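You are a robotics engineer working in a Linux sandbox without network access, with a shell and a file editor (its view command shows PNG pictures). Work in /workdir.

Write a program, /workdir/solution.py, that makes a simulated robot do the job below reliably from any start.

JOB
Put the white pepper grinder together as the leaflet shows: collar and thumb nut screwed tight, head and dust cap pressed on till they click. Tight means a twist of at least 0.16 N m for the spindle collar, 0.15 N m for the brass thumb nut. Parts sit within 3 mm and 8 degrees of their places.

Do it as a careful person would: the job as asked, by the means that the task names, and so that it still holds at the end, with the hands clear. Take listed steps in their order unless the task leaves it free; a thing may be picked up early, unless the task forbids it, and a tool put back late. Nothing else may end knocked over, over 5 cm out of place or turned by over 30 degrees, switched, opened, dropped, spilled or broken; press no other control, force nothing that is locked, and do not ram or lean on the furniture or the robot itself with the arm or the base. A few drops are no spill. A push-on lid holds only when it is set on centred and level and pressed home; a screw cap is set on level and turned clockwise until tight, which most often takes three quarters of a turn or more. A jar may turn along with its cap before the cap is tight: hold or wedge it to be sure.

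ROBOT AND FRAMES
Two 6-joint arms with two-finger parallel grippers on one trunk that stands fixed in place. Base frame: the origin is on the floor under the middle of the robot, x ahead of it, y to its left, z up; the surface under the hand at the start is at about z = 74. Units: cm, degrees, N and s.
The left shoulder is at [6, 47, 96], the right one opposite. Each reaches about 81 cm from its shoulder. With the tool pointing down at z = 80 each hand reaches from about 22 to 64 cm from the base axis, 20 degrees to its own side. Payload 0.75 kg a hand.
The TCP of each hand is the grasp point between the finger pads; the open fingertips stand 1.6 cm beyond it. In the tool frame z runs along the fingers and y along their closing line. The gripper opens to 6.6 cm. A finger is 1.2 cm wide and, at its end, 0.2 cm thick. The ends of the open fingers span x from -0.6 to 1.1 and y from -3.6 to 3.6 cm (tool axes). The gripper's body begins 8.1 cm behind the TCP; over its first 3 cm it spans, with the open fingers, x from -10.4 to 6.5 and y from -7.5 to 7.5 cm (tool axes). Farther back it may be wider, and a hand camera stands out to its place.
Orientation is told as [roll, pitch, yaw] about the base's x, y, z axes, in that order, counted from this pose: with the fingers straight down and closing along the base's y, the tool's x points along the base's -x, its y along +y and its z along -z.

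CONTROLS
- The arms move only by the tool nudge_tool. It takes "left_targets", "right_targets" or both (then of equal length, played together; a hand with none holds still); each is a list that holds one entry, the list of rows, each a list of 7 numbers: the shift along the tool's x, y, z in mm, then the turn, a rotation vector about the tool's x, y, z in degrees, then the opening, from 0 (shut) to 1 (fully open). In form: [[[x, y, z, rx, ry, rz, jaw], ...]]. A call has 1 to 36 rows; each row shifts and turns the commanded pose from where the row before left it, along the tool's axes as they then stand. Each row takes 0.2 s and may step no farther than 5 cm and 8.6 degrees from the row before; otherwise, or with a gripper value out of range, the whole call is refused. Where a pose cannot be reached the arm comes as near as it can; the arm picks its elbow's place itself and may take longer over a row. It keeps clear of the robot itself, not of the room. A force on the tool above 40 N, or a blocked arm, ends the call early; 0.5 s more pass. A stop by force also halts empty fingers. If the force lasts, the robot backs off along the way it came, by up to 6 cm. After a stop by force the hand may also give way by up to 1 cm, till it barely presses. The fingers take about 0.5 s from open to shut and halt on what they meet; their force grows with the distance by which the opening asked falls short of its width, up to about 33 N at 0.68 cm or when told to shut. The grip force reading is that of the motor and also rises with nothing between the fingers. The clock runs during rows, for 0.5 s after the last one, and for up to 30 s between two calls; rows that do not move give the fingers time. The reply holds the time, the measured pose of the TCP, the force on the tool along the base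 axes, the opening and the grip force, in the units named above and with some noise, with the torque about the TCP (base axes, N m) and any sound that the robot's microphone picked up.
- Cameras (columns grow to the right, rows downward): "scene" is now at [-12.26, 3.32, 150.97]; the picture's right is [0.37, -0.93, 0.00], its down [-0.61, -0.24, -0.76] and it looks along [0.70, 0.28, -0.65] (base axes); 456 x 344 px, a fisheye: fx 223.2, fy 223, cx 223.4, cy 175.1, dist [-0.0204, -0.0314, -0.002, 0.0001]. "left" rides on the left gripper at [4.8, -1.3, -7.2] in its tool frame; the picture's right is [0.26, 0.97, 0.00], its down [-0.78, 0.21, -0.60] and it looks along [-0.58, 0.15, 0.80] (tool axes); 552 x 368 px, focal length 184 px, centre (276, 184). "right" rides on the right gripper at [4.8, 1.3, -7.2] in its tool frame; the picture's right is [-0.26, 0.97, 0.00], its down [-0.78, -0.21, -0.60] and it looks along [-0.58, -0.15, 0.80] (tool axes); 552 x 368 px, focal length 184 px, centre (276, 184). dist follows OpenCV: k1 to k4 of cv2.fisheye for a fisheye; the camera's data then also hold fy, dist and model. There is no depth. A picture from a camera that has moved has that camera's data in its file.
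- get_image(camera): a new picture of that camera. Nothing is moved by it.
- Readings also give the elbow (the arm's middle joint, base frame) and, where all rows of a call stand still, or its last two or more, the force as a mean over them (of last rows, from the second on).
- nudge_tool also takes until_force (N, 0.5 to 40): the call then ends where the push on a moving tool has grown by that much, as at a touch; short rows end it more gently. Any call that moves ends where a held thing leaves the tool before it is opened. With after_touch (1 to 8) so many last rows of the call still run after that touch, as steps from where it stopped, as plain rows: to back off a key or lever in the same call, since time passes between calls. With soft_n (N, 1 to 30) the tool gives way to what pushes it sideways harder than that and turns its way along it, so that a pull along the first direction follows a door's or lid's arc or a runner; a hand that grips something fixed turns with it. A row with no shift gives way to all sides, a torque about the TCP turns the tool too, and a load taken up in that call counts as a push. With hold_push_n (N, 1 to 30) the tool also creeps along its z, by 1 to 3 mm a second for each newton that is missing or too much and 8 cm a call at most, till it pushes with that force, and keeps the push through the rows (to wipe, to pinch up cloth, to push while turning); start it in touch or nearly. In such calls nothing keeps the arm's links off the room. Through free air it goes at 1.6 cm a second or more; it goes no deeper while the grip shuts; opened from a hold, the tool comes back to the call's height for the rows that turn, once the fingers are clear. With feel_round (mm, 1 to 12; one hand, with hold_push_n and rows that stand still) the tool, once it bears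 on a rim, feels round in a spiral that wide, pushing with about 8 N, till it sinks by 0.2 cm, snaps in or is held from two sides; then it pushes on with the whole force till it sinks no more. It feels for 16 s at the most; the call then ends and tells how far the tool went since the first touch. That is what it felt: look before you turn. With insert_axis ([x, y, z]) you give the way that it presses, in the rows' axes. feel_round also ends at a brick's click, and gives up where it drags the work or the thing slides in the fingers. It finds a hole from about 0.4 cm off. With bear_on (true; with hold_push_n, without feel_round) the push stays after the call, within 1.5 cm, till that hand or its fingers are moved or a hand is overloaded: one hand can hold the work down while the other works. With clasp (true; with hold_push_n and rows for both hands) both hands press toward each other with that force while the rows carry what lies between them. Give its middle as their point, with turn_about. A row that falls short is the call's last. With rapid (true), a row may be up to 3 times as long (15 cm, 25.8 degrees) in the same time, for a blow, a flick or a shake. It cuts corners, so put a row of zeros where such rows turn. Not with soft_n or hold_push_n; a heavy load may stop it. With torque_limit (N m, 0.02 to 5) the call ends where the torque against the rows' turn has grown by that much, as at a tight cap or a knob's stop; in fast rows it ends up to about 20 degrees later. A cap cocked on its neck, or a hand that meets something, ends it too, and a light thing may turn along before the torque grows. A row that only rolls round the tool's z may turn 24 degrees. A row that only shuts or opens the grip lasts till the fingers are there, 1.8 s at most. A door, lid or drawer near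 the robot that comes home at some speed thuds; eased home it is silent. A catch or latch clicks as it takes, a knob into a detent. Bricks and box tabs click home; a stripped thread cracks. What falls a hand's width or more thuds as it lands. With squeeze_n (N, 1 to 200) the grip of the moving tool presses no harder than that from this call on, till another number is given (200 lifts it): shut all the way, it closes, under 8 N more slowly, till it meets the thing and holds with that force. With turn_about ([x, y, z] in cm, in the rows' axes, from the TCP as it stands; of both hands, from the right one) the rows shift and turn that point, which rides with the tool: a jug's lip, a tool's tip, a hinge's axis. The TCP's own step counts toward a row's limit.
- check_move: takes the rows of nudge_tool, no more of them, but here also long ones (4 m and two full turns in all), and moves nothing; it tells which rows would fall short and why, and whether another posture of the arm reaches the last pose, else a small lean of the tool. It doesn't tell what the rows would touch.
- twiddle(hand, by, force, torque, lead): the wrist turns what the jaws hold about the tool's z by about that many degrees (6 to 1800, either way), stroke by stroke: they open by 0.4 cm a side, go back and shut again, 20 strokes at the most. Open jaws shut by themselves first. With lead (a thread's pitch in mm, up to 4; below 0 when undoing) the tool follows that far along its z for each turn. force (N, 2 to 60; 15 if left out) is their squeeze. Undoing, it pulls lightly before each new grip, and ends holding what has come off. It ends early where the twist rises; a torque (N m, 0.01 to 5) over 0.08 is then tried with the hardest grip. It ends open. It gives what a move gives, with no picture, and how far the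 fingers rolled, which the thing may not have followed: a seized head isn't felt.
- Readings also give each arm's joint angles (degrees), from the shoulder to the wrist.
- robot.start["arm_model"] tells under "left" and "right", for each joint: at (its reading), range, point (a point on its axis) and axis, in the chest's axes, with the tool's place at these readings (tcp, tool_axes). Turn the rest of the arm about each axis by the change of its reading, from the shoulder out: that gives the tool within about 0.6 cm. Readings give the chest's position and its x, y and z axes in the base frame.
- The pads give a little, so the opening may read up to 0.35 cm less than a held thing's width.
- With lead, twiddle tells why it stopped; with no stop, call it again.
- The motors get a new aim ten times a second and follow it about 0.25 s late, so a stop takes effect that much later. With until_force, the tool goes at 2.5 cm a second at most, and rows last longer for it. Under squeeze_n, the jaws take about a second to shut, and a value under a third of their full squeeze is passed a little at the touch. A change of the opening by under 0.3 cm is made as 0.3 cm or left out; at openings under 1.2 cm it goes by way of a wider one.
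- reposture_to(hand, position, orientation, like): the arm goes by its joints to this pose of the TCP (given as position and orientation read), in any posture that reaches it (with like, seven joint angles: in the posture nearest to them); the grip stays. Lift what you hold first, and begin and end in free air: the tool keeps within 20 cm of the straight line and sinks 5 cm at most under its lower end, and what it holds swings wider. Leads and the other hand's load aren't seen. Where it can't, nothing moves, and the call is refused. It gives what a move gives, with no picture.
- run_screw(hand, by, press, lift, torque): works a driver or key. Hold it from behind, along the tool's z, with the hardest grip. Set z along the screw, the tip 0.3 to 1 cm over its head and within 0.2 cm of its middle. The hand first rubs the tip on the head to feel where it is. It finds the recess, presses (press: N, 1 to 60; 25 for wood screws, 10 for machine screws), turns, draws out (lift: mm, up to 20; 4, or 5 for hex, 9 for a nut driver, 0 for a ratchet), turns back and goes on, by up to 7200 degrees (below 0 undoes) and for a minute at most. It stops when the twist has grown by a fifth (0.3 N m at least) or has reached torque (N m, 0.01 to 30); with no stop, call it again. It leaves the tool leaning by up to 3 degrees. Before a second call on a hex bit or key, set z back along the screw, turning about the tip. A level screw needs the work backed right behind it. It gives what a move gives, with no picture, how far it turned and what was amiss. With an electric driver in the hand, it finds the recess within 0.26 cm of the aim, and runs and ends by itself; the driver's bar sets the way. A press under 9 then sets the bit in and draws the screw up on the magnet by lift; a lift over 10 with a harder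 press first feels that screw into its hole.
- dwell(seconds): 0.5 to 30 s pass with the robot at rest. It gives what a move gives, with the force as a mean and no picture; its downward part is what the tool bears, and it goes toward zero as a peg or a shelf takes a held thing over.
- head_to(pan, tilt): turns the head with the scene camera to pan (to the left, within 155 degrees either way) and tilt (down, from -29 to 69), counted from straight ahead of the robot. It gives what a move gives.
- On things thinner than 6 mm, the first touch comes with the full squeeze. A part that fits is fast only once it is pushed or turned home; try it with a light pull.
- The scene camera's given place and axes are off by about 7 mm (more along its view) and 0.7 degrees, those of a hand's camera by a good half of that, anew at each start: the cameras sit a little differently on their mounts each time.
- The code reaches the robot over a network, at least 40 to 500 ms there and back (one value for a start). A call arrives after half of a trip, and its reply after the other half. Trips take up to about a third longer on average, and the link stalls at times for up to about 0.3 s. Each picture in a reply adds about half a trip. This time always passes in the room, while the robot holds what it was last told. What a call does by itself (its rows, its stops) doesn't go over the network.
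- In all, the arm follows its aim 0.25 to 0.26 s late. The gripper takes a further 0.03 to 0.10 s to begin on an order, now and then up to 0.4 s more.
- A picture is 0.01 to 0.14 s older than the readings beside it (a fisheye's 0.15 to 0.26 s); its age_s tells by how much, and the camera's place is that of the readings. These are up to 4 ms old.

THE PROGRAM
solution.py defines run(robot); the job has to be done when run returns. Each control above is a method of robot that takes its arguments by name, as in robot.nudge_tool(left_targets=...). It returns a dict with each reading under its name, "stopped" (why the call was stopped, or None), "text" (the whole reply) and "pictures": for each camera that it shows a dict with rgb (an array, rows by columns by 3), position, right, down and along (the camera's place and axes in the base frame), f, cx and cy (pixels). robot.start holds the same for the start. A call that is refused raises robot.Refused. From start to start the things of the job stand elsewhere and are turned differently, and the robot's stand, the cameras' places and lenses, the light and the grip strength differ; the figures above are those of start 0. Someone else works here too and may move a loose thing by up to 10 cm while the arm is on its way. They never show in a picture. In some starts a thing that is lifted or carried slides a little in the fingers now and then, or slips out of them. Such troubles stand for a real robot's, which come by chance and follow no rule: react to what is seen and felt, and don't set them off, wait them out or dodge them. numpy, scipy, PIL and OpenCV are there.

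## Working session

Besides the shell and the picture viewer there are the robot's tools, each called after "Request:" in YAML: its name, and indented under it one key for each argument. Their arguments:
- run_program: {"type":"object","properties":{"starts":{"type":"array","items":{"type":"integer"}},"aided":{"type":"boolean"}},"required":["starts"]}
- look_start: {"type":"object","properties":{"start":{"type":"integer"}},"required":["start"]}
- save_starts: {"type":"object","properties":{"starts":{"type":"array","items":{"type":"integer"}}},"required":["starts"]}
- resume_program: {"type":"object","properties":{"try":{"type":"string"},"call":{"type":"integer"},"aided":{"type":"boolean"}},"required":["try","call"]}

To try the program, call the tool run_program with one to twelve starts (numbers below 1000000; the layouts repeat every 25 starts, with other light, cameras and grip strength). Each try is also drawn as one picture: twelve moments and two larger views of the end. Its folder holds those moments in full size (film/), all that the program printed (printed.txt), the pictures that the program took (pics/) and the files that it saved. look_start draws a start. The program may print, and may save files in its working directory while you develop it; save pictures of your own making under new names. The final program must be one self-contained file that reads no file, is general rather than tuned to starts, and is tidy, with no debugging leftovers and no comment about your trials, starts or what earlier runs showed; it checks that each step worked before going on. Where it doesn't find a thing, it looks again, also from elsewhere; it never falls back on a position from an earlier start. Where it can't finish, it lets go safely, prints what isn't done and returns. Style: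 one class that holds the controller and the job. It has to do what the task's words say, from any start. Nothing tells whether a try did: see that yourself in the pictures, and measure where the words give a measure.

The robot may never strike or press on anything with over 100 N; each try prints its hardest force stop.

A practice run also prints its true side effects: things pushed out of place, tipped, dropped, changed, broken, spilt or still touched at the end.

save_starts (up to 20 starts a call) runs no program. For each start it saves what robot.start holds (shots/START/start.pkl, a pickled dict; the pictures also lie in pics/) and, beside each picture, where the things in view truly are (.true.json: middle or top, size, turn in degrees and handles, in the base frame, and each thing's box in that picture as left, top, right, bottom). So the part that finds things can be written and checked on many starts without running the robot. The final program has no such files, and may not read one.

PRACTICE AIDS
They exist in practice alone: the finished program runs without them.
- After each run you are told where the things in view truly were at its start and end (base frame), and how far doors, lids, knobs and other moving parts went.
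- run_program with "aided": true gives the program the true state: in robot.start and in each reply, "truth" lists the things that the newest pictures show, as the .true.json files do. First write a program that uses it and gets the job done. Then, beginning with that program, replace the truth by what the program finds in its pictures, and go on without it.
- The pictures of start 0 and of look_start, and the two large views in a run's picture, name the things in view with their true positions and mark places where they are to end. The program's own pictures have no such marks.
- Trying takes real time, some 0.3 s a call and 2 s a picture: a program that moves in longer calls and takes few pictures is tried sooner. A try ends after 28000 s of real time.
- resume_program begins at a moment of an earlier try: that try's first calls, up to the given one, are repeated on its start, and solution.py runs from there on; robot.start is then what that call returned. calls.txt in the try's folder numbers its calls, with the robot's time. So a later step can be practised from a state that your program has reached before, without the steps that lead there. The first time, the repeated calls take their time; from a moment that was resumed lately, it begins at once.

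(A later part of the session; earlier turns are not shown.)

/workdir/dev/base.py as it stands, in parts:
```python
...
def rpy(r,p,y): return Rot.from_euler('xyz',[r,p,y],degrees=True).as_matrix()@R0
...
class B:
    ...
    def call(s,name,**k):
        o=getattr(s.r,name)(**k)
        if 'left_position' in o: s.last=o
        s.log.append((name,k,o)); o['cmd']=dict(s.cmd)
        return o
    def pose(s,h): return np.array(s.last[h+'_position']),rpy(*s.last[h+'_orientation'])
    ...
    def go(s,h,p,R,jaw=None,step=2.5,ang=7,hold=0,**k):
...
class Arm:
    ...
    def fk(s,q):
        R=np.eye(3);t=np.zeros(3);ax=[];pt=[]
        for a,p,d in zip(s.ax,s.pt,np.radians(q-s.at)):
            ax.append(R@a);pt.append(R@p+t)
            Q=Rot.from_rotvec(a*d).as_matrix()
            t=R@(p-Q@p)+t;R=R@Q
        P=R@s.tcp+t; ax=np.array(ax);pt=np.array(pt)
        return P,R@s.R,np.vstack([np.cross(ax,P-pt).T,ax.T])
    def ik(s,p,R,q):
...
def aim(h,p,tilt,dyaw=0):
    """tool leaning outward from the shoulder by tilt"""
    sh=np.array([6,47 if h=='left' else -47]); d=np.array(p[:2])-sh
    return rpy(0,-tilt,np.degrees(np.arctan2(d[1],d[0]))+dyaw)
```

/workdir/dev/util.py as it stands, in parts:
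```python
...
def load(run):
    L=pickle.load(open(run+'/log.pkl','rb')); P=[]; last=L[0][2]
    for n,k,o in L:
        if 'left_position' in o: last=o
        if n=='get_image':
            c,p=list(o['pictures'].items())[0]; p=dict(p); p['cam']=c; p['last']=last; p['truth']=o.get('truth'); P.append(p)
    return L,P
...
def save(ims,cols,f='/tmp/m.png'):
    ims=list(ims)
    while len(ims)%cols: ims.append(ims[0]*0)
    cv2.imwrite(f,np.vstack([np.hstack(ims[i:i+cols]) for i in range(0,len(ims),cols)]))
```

View /tmp/m.png

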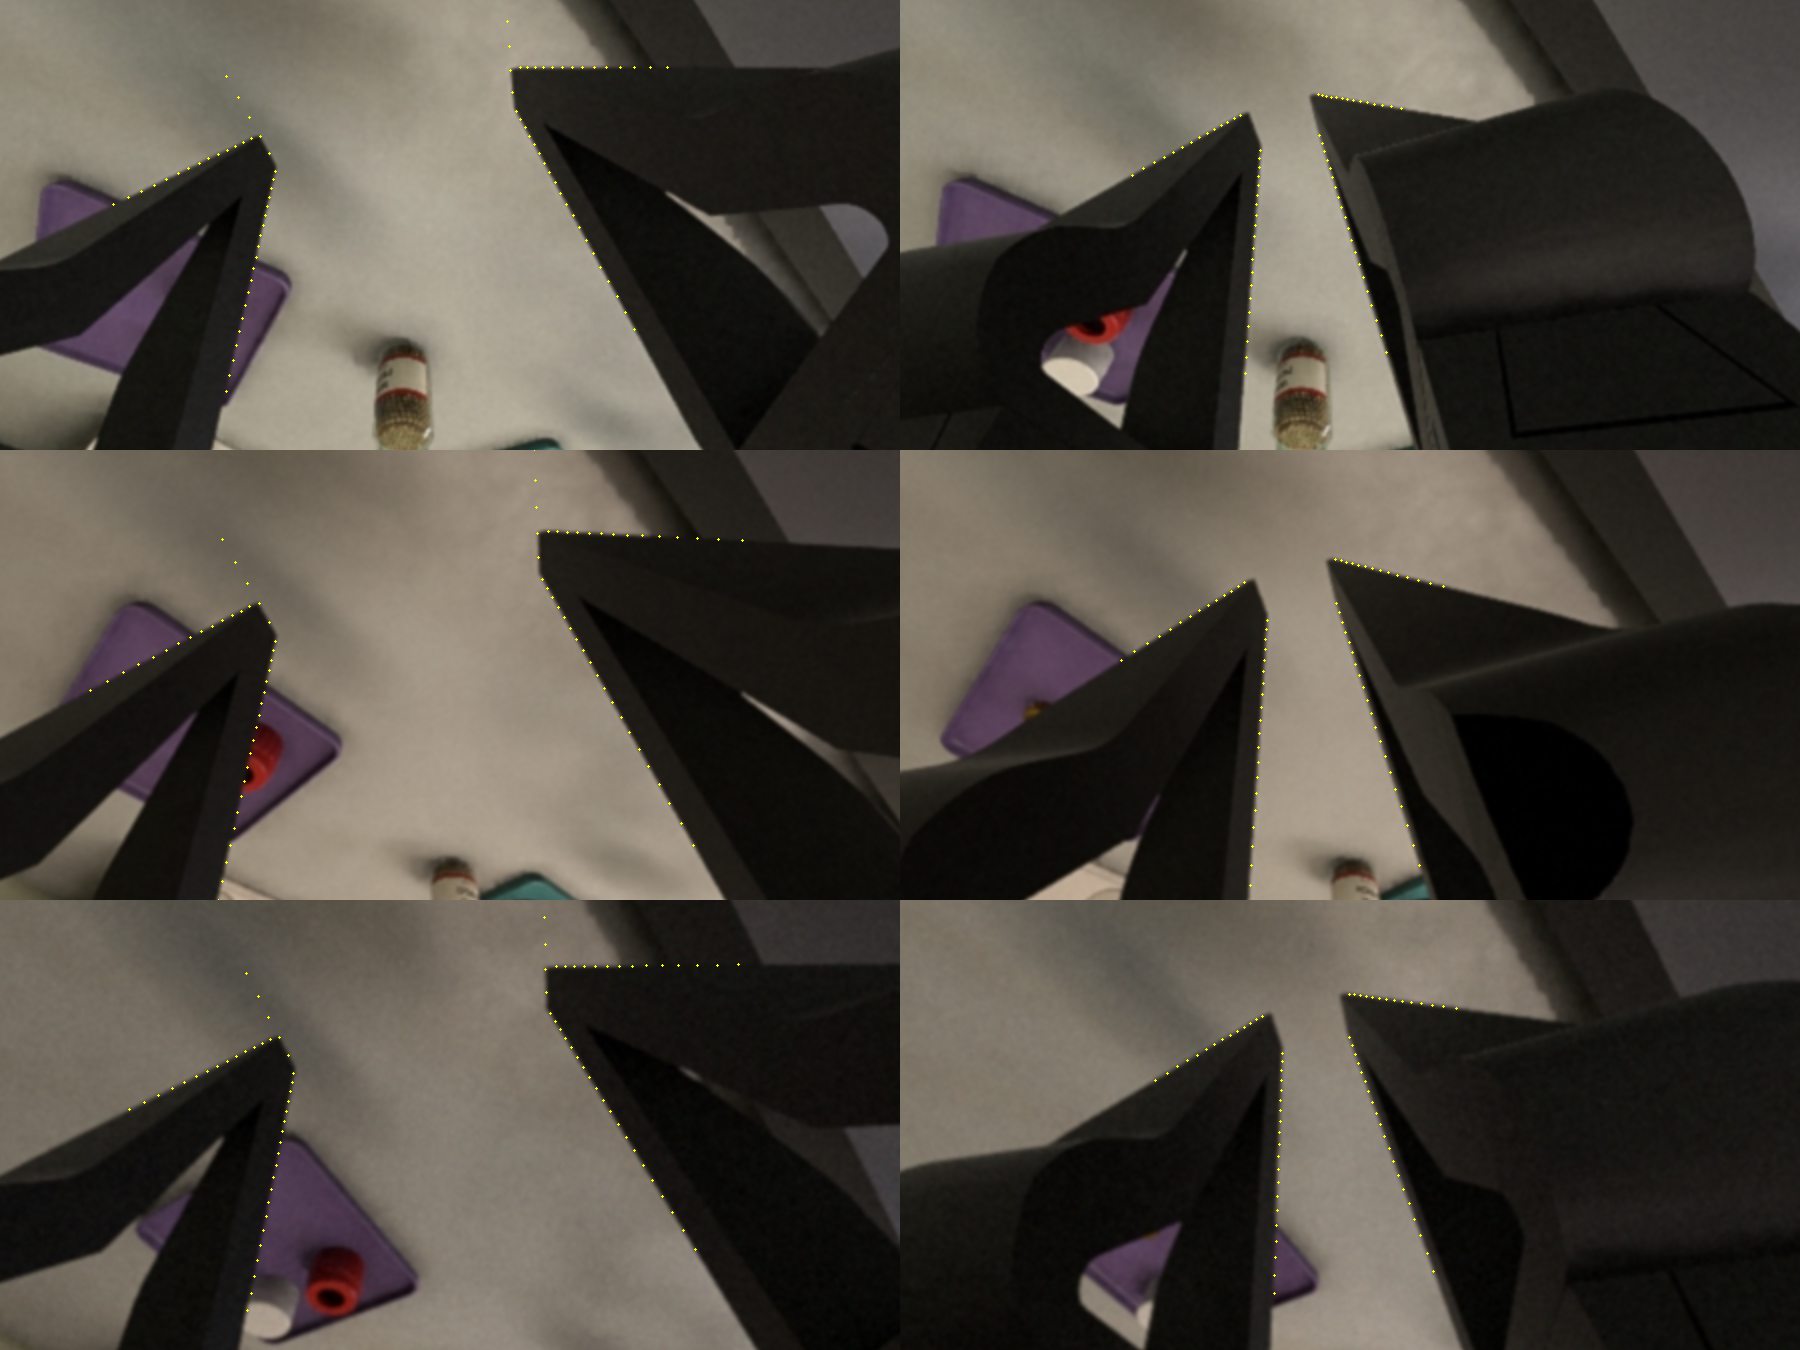

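```bash
cd /workdir; cat > dev/t4.py <<'EOF'
exec(open('/workdir/dev/util.py').read())
import sys
rows=[]
for run in ['006_start1','007_start0','007_start2','007_start3']:
    L=pickle.load(open('runs/'+run+'/log.pkl','rb')); st=L[0][2]
    A={h:Arm(st,h) for h in ('left','right')}; prev={h:A[h].at for h in A}
    for n,k,o in L[1:]:
        if n!='nudge_tool':continue
        h='left' if 'left_targets' in k else 'right'
        q=np.array(o[h+'_joint angles'])[Arm.J]; p,R=o['cmd'][h]; qc,e=A[h].ik(p,R,q)
        nr=len(k[h+'_targets'][0]); r=np.array(k[h+'_targets'][0]); mv=r[np.abs(r[:,:6]).sum(1)>0]
        if len(mv):
            Rp=R@Rot.from_rotvec(-mv[-1,3:6],degrees=True).as_matrix(); qp,e=A[h].ik(p-Rp@mv[-1,:3]/10,Rp,qc)
            J=A[h].fk(q)[2]
            rows.append((run,h,q-qc,qc-qp,qc-prev[h],J[2],nr-len(mv)))
        prev[h]=qc
for j in range(6):
    for h in('left','right'):
      for s in(1,-1):
        d=[(abs(r[5][j]),r[2][j]) for r in rows if r[0]=='006_start1' and r[1]==h and r[3][j]*s>.2 and r[4][j]*s>3.5]
        print(j,h[0],s,' '.join(f'{a:.0f}:{b:.2f}' for a,b in sorted(d)))
EOF
python3 dev/t4.py
```

```text
0 l 1 0:-0.17 0:0.13 0:0.22 0:0.25
0 l -1 0:-0.19 0:0.33 0:0.53
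0 r 1 0:-0.57 0:-0.37 0:0.02 0:0.27
0 r -1 0:0.12 0:0.13 0:0.24
1 l 1 44:-1.21 46:-0.59 49:-0.16 53:-0.15
1 l -1 27:0.79 31:0.69 41:0.97 44:0.97 56:1.37
1 r 1 42:-0.83 47:-0.66 50:-0.36 62:-0.37 62:-0.76 65:-0.56
1 r -1 31:0.75 38:1.14 41:0.95 60:1.48
2 l 1 28:-0.08 29:-0.09 29:-0.12 29:-0.33 29:-0.55 33:-0.13 34:0.24 37:0.26
2 l -1 29:0.24 30:0.37 30:0.42 30:0.39 34:0.77
2 r 1 26:-0.82 28:-0.41 29:-0.82 33:-0.39 36:-0.02 40:-0.69
2 r -1 26:-0.01 28:0.25 29:-0.01 34:0.52 37:0.95 39:0.12 39:-0.14
3 l 1 
3 l -1 
3 r 1 
3 r -1 
4 l 1 0:0.06 0:-0.33 1:0.09 6:-0.28 15:-0.06
4 l -1 0:0.29 0:0.48 0:0.10 6:0.25 6:0.64 11:0.33 11:0.25 15:0.75
4 r 1 0:-0.04 0:-0.43 6:-0.21 9:-0.47 15:0.56 15:0.06
4 r -1 0:0.34 0:0.60 0:0.73 6:0.51 6:0.33 11:-0.01 11:0.65 11:0.31 15:0.97 15:0.83 15:1.02
5 l 1 0:-0.76 0:-0.43 0:-0.12 0:-0.31 0:-0.24 0:-0.10
5 l -1 0:0.08 0:-0.25 0:0.19 0:0.05 0:0.16
5 r 1 0:-0.59 0:-0.74 0:-0.82 0:-0.65
5 r -1 0:-0.09 0:0.09 0:-0.10 0:-0.06 0:-0.37 0:-0.25 0:-0.04
```

```bash
cd /workdir; cat > dev/e5.py <<'EOF'
def run(robot):
    b=B(robot); out=[]
    A={h:Arm(robot.start,h) for h in ('left','right')}
    b.go('right',[35,-30,100],rpy(0,0,0))
    h='left'
    for p,t in (([38,12,90],0),([58,22,88],25)):
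        R=aim(h,p,t); b.go(h,p,R,hold=2)
        q0,e=A[h].ik(*b.cmd[h],np.array(b.last[h+'_joint angles'])[Arm.J]); rec=[]
        for d in np.r_[np.arange(0,3,.3),np.arange(3,-3,-.3),np.arange(-3,3.1,.3)]:
            qc=q0+d*np.array([1,1,-1,1,1,1]); P,Q,J=A[h].fk(qc); b.go(h,P,Q,hold=1)
            q,e=A[h].ik(*b.pose(h),qc); rec.append((qc,q,b.last[h+'_force'],b.last[h+'_torque']))
        out.append(rec)
    pickle.dump(out,open('tri.pkl','wb'))
EOF
cat dev/base.py dev/e5.py > solution.py
```

```text
(no output)
```

Request:
run_program:
  starts: [0,2]
  aided: true

```text
start 0: the program ran to its end; ended at 148 s after 105 calls; force stops 0; side effects: none; picture: runs/008_start0/film.png
truly, at the start (base frame, cm): white pepper jar middle [47.6, -5.7, 78.8], turned 24.0 degrees; cone burr middle [61.8, 24.7, 75.2], turned 74.0 degrees; ring burr middle [59.4, 16.5, 75.5], turned 74.0 degrees; spindle collar middle [51.8, 18.7, 77.7], turned 74.0 degrees; grinder head middle [54.3, -23.6, 76.2], turned 105.0 degrees; brass thumb nut middle [60.3, -30.8, 75.1], turned 105.0 degrees; dust cap middle [62.5, -21.4, 75.9], turned 105.0 degrees; purple tray middle [59.2, -26.4, 74.7], turned -75.0 degrees; teal tray middle [56.7, 21.4, 74.7], turned -106.0 degrees
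truly, at the end (base frame, cm): white pepper jar middle [47.6, -5.7, 78.8], turned 24.0 degrees; cone burr middle [61.8, 24.7, 75.2], turned 74.0 degrees; ring burr middle [59.4, 16.5, 75.5], turned 74.0 degrees; spindle collar middle [51.8, 18.7, 77.7], turned 74.0 degrees; grinder head middle [54.3, -23.6, 76.2], turned 105.0 degrees; brass thumb nut middle [60.3, -30.8, 75.1], turned 105.0 degrees; dust cap middle [62.5, -21.4, 75.9], turned 105.0 degrees; teal tray middle [56.7, 21.4, 74.7], turned -106.0 degrees; leaflet middle [83.0, -1.5, 87.3], turned -90.0 degrees; purple tray middle [59.2, -26.4, 74.7], turned -75.0 degrees

start 2: the program ran to its end; ended at 114 s after 105 calls; force stops 0; side effects: none; picture: runs/008_start2/film.png
truly, at the start (base frame, cm): white pepper jar middle [53.7, 13.4, 78.8], turned 86.0 degrees; cone burr middle [63.2, 36.8, 75.2], turned 62.0 degrees; ring burr middle [59.2, 29.2, 75.5], turned 62.0 degrees; spindle collar middle [52.2, 33.0, 77.7], turned 62.0 degrees; grinder head middle [51.8, -10.0, 76.2], turned 81.0 degrees; brass thumb nut middle [54.4, -19.0, 75.1], turned 81.0 degrees; dust cap middle [60.2, -11.4, 75.9], turned 81.0 degrees; purple tray middle [55.1, -14.6, 74.7], turned -99.0 degrees; teal tray middle [57.6, 34.6, 74.7], turned -118.0 degrees
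truly, at the end (base frame, cm): white pepper jar middle [53.7, 13.4, 78.8], turned 86.0 degrees; cone burr middle [63.2, 36.8, 75.2], turned 62.0 degrees; ring burr middle [59.2, 29.2, 75.5], turned 62.0 degrees; spindle collar middle [52.2, 33.0, 77.7], turned 62.0 degrees; grinder head middle [51.8, -10.0, 76.2], turned 81.0 degrees; brass thumb nut middle [54.4, -19.0, 75.1], turned 81.0 degrees; dust cap middle [60.2, -11.4, 75.9], turned 81.0 degrees; teal tray middle [57.6, 34.6, 74.7], turned -118.0 degrees; leaflet middle [83.0, 8.5, 87.3], turned -90.0 degrees; purple tray middle [55.1, -14.6, 74.7], turned -99.0 degrees
```

```bash
cd /workdir; python3 - <<'EOF'
exec(open('/workdir/dev/util.py').read())
ims=[]
for run in ('008_start0','008_start2'):
  for rec in pickle.load(open(f'runs/{run}/tri.pkl','rb')):
    qc=np.array([r[0] for r in rec]); q=np.array([r[1] for r in rec])
    for j in range(6):
        im=np.full((220,260,3),255,'u1'); x=(qc[:,j]-qc[0,j])*40+130; y=110-(q[:,j]-qc[:,j])*45
        for k in range(-2,3): cv2.line(im,(0,110-45*k),(260,110-45*k),(200,200,200) if k else (100,100,100))
        cv2.polylines(im,[np.c_[x,y].astype('i4')],False,(255,0,0)); cv2.putText(im,f'J{j+1}',(3,15),0,.5,(0,0,0)); im[:,-1]=0; im[-1]=0; ims.append(im)
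save(ims,6)
EOF
```

```text
(no output)
```

View /tmp/m.png

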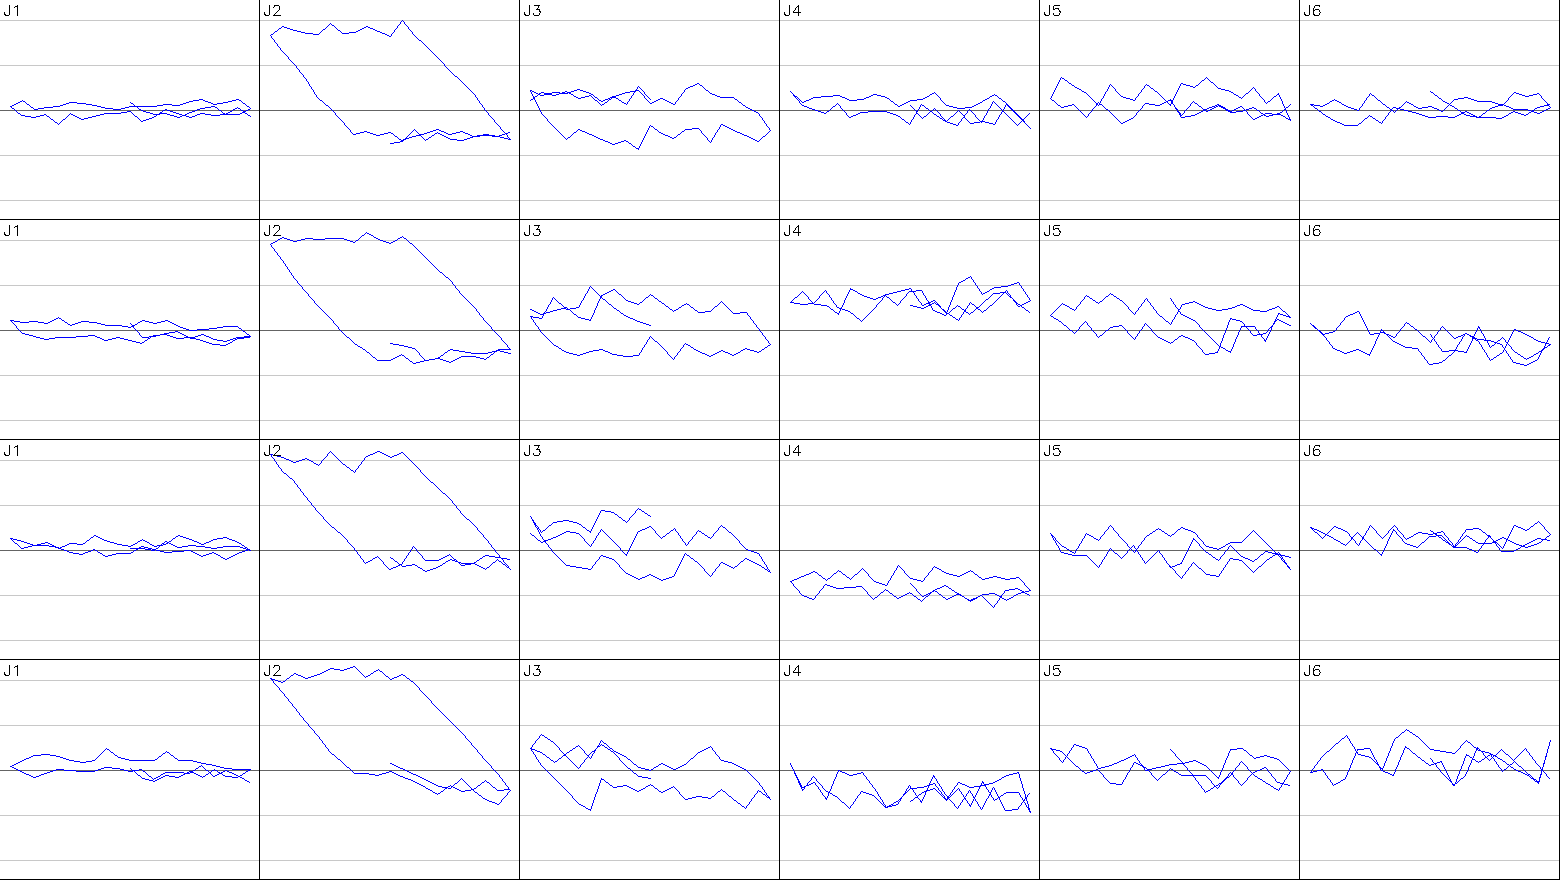

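```bash
cd /workdir
python3 - <<'EOF'
exec(open('/workdir/dev/util.py').read())
L,P=load('runs/006_start1'); st=L[0][2]
for h in('left','right'):
    p=st['pictures'][h];R=np.array(st['arm_model'][h]['tool_axes']).T; print(h,R.T@(p['position']-st[h+'_position']))
    a=np.array([rpy(*p['last'][h+'_orientation']).T@(p['position']-p['last'][h+'_position']) for p in P if p['cam']==h]); print(a.mean(0),a.std(0))
EOF
```

```text
left [ 4.74 -1.23 -7.26]
[ 4.78 -1.21 -7.28] [0.05 0.03 0.03]
right [ 4.72  1.41 -7.22]
[ 4.72  1.32 -7.21] [0.05 0.06 0.04]
```

```bash
cd /workdir; python3 - <<'EOF'
exec(open('/workdir/dev/util.py').read())
np.set_printoptions(precision=3)
for run in ('007_start0','007_start1','006_start1'):
  L,P=load('runs/'+run); st=L[0][2]
  h='left'
  p=st['pictures'][h];R=np.array(st['arm_model'][h]['tool_axes']).T; print(run,R.T@(p['position']-st[h+'_position']))
  for p in [p for p in P if p['cam']==h][:11]:
    R=rpy(*p['last'][h+'_orientation']); d=p['position']-p['last'][h+'_position']
    print('  ',R.T@d,d-R@[4.83,-1.28,-7.25],p['position'],p['last'][h+'_position'])
EOF
```

```text
007_start0 [ 4.92  -1.287 -7.294]
   [ 4.87  -1.399 -7.263] [-0.121 -0.028  0.021] [25.05 27.2  99.62] [27.94, 24.94, 91.56]
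   [ 4.901 -1.37  -7.292] [-0.109  0.009  0.055] [25.1  27.31 99.62] [27.97, 24.99, 91.53]
   [ 4.892 -1.392 -7.287] [-0.124 -0.01   0.049] [25.11 27.31 99.65] [28.02, 24.99, 91.58]
   [ 4.878 -1.384 -7.317] [-0.107 -0.022  0.075] [25.1  27.33 99.67] [28.0, 25.01, 91.58]
   [ 4.868 -1.389 -7.308] [-0.107 -0.032  0.065] [25.09 27.34 99.69] [27.99, 25.03, 91.61]
007_start1 [ 4.742 -1.232 -7.256]
   [ 4.872 -1.183 -7.296] [0.068 0.077 0.053] [25.25 27.21 99.97] [27.96, 24.78, 91.9]
   [ 4.833 -1.174 -7.265] [0.092 0.053 0.015] [25.24 27.23 99.81] [27.94, 24.8, 91.79]
   [ 4.833 -1.188 -7.308] [0.084 0.039 0.056] [25.29 27.3  99.88] [27.98, 24.89, 91.81]
   [ 4.842 -1.177 -7.298] [0.088 0.055 0.049] [25.3  27.31 99.85] [28.0, 24.86, 91.8]
   [ 4.837 -1.193 -7.301] [0.077 0.041 0.05 ] [25.25 27.34 99.9 ] [27.94, 24.94, 91.83]
006_start1 [ 4.742 -1.232 -7.256]
   [ 4.768 -1.208 -7.291] [0.063 0.072 0.04 ] [ 39.18  19.8  107.58] [43.92, 20.94, 100.26]
   [ 4.773 -1.187 -7.297] [0.098 0.05  0.045] [ 43.16  22.32 102.4 ] [47.75, 20.79, 95.05]
   [ 4.795 -1.206 -7.321] [0.068 0.047 0.07 ] [47.09 22.   99.31] [51.79, 20.61, 91.96]
   [ 4.755 -1.189 -7.315] [0.109 0.046 0.063] [47.19 23.85 95.19] [51.87, 22.64, 87.83]
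   [ 4.723 -1.246 -7.275] [0.093 0.064 0.023] [47.8  20.13 95.17] [51.85, 22.68, 87.83]
   [ 4.757 -1.317 -7.282] [0.067 0.048 0.031] [50.98 17.91 95.2 ] [51.93, 22.68, 87.87]
   [ 4.732 -1.246 -7.299] [0.083 0.063 0.048] [47.91 20.16 95.2 ] [51.97, 22.75, 87.85]
   [ 4.859 -1.148 -7.294] [0.117 0.069 0.042] [49.53 27.03 95.2 ] [52.04, 22.69, 87.92]
   [ 4.925 -1.23  -7.314] [0.089 0.062 0.063] [53.27 27.7  95.15] [52.02, 22.7, 87.89]
   [ 4.857 -1.196 -7.313] [0.073 0.051 0.061] [49.45 27.09 95.03] [51.95, 22.77, 87.71]
   [ 4.771 -1.201 -7.295] [0.09  0.043 0.043] [47.25 23.97 95.06] [51.93, 22.75, 87.71]
```

```bash
cd /workdir && ls && cat dev/base.py && cat dev/util.py && cat dev/mont.py
```

```text
dev
pics
runs
shots
solution.py
start0
import numpy as np, pickle, time
from scipy.spatial.transform import Rotation as Rot
R0=np.diag([-1.,1,-1])
def rpy(r,p,y): return Rot.from_euler('xyz',[r,p,y],degrees=True).as_matrix()@R0
def to_rpy(R): return Rot.from_matrix(R@R0).as_euler('xyz',degrees=True)
class B:
    verbose=False
    def __init__(s,robot):
        s.r=robot; s.last=robot.start; s.log=[]
        s.cmd={h:(np.array(s.last[h+'_position']),rpy(*s.last[h+'_orientation'])) for h in ('left','right')}
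        s.jaw={h:min(1,s.last[h+'_grip_width']/6.6) for h in ('left','right')}
    def call(s,name,**k):
        o=getattr(s.r,name)(**k)
        if 'left_position' in o: s.last=o
        s.log.append((name,k,o)); o['cmd']=dict(s.cmd)
        return o
    def pose(s,h): return np.array(s.last[h+'_position']),rpy(*s.last[h+'_orientation'])
    def rows(s,h,p,R,jaw=None,step=2.5,ang=7,hold=0):
        p0,Ra=s.cmd[h]; p=np.array(p,float)
        rv=Rot.from_matrix(Ra.T@R).as_rotvec(degrees=True)
        n=int(max(1,np.ceil(np.linalg.norm(p-p0)/step),np.ceil(np.linalg.norm(rv)/ang)))
        j=s.jaw[h] if jaw is None else jaw
        out=[];Rc=Ra
        for i in range(n):
            out.append([*map(float,Rc.T@(p-p0)/n*10),*map(float,rv/n),j])
            Rc=Rc@Rot.from_rotvec(rv/n,degrees=True).as_matrix()
        out+=[[0,0,0,0,0,0,j]]*hold
        s.cmd[h]=(p,R); s.jaw[h]=j
        return out
    def go(s,h,p,R,jaw=None,step=2.5,ang=7,hold=0,**k):
        rows=s.rows(h,p,R,jaw,step,ang,hold)
        for i in range(0,len(rows),36):
            o=s.call('nudge_tool',**{h+'_targets':[rows[i:i+36]]},**k)
            if o['stopped']:
                print('STOP',o['stopped']); s.cmd[h]=s.pose(h); break
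        pp,RR=s.pose(h)
        if s.verbose: print(h,'go',np.round(p,2),np.round(to_rpy(R),1),'err',np.round(pp-p,2),np.round(Rot.from_matrix(RR@R.T).as_rotvec(degrees=True),1),'F',o[h+'_force'],'T',o[h+'_torque'],'w',o[h+'_grip_width'],o[h+'_grip_force'],'stop',o['stopped'],'t',o['time'],list(o.get('pictures',{})))
        return o
    def truth(s):
        t={}
        for o in [s.r.start]+[l[2] for l in s.log]:
            for th in o.get('truth',[]) or []: t[th['name']]=th
        return t
    def save(s,name='log.pkl'):
        pickle.dump([('start',{},s.r.start)]+s.log,open(name,'wb'))
class Arm:
    J=[0,1,3,4,5,6]
    def __init__(s,start,h):
        m=start['arm_model'][h]; c=np.array(start['chest position']); A=np.array(start['chest axes']).T
        s.at=np.array(m['at'])[s.J]; s.rng=np.array(m['range'])[s.J]
        s.pt=np.array(m['point'])[s.J]@A.T+c; ax=np.array(m['axis'])[s.J]@A.T; s.ax=ax/np.linalg.norm(ax,axis=1)[:,None]
        s.tcp=A@np.array(m['tcp'])+c; s.R=Rot.from_matrix(A@np.array(m['tool_axes']).T).as_matrix()
    def fk(s,q):
        R=np.eye(3);t=np.zeros(3);ax=[];pt=[]
        for a,p,d in zip(s.ax,s.pt,np.radians(q-s.at)):
            ax.append(R@a);pt.append(R@p+t)
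            Q=Rot.from_rotvec(a*d).as_matrix()
            t=R@(p-Q@p)+t;R=R@Q
        P=R@s.tcp+t; ax=np.array(ax);pt=np.array(pt)
        return P,R@s.R,np.vstack([np.cross(ax,P-pt).T,ax.T])
    def ik(s,p,R,q):
        q=np.array(q,float)
        for i in range(60):
            P,Q,J=s.fk(q)
            e=np.r_[p-P,20*Rot.from_matrix(R@Q.T).as_rotvec()]
            if np.linalg.norm(e)<1e-3: break
            J=J.copy();J[3:]*=20
            d=np.linalg.solve(J.T@J+0.5*np.eye(6),J.T@e)
            d*=min(1,0.3/np.abs(d).max())
            q=np.clip(q+np.degrees(d),s.rng[:,0],s.rng[:,1])
        return q,np.linalg.norm(e)

def aim(h,p,tilt,dyaw=0):
    """tool leaning outward from the shoulder by tilt"""
    sh=np.array([6,47 if h=='left' else -47]); d=np.array(p[:2])-sh
    return rpy(0,-tilt,np.degrees(np.arctan2(d[1],d[0]))+dyaw)
import cv2,numpy as np,pickle
exec(open('/workdir/dev/base.py').read())
np.set_printoptions(precision=2,suppress=True,linewidth=200)
def load(run):
    L=pickle.load(open(run+'/log.pkl','rb')); P=[]; last=L[0][2]
    for n,k,o in L:
        if 'left_position' in o: last=o
        if n=='get_image':
            c,p=list(o['pictures'].items())[0]; p=dict(p); p['cam']=c; p['last']=last; p['truth']=o.get('truth'); P.append(p)
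    return L,P
def camR(p): return Rot.from_matrix(np.array([p['right'],p['down'],p['along']]).T).as_matrix()
def virt(p,target,fov_cm,size=600,R=None,pos=None,gain=1):
    """level virtual view of the target point"""
    R=camR(p) if R is None else R; pos=p['position'] if pos is None else pos
    d=np.array(target)-pos; D=np.linalg.norm(d); z=d/D
    x=np.cross(z,[0,0,1]); x/=np.linalg.norm(x); y=np.cross(z,x)
    g=(np.arange(size)-size/2+.5)/size*fov_cm
    X=d+g[None,:,None]*x+g[:,None,None]*y
    c=X@R; u=c[...,0]/c[...,2]*p['f']+p['cx']-.5; v=c[...,1]/c[...,2]*p['f']+p['cy']-.5
    im=cv2.remap(p['rgb'][...,::-1].copy(),u.astype('f4'),v.astype('f4'),cv2.INTER_CUBIC)
    return np.clip(255*(im/255.)**(1/gain),0,255).astype('u1')
def save(ims,cols,f='/tmp/m.png'):
    ims=list(ims)
    while len(ims)%cols: ims.append(ims[0]*0)
    cv2.imwrite(f,np.vstack([np.hstack(ims[i:i+cols]) for i in range(0,len(ims),cols)]))
import cv2,numpy as np,sys,pickle
# usage: mont.py run cols scale idx...   (idx = index among pictures in the log)
run,cols,sc=sys.argv[1],int(sys.argv[2]),float(sys.argv[3])
L=pickle.load(open(run+'/log.pkl','rb'))
P=[(n,k,o) for n,k,o in L if n=='get_image']
idx=[int(a) for a in sys.argv[4:]] or range(len(P))
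ims=[]
for i in idx:
    c,p=list(P[i][2]['pictures'].items())[0]
    im=p['rgb'][...,::-1]
    if c!='scene': im=im[::-1,::-1]
    else: im=cv2.resize(im,(552,368))
    im=cv2.resize(im,None,fx=sc,fy=sc,interpolation=cv2.INTER_CUBIC if sc>1 else cv2.INTER_AREA)
    cv2.putText(im,f'{i} {c}',(5,18),0,.6,(0,255,255),2); ims.append(im)
while len(ims)%cols: ims.append(ims[0]*0)
cv2.imwrite('/tmp/m.png',np.vstack([np.hstack(ims[i:i+cols]) for i in range(0,len(ims),cols)]))
print(len(P))
```

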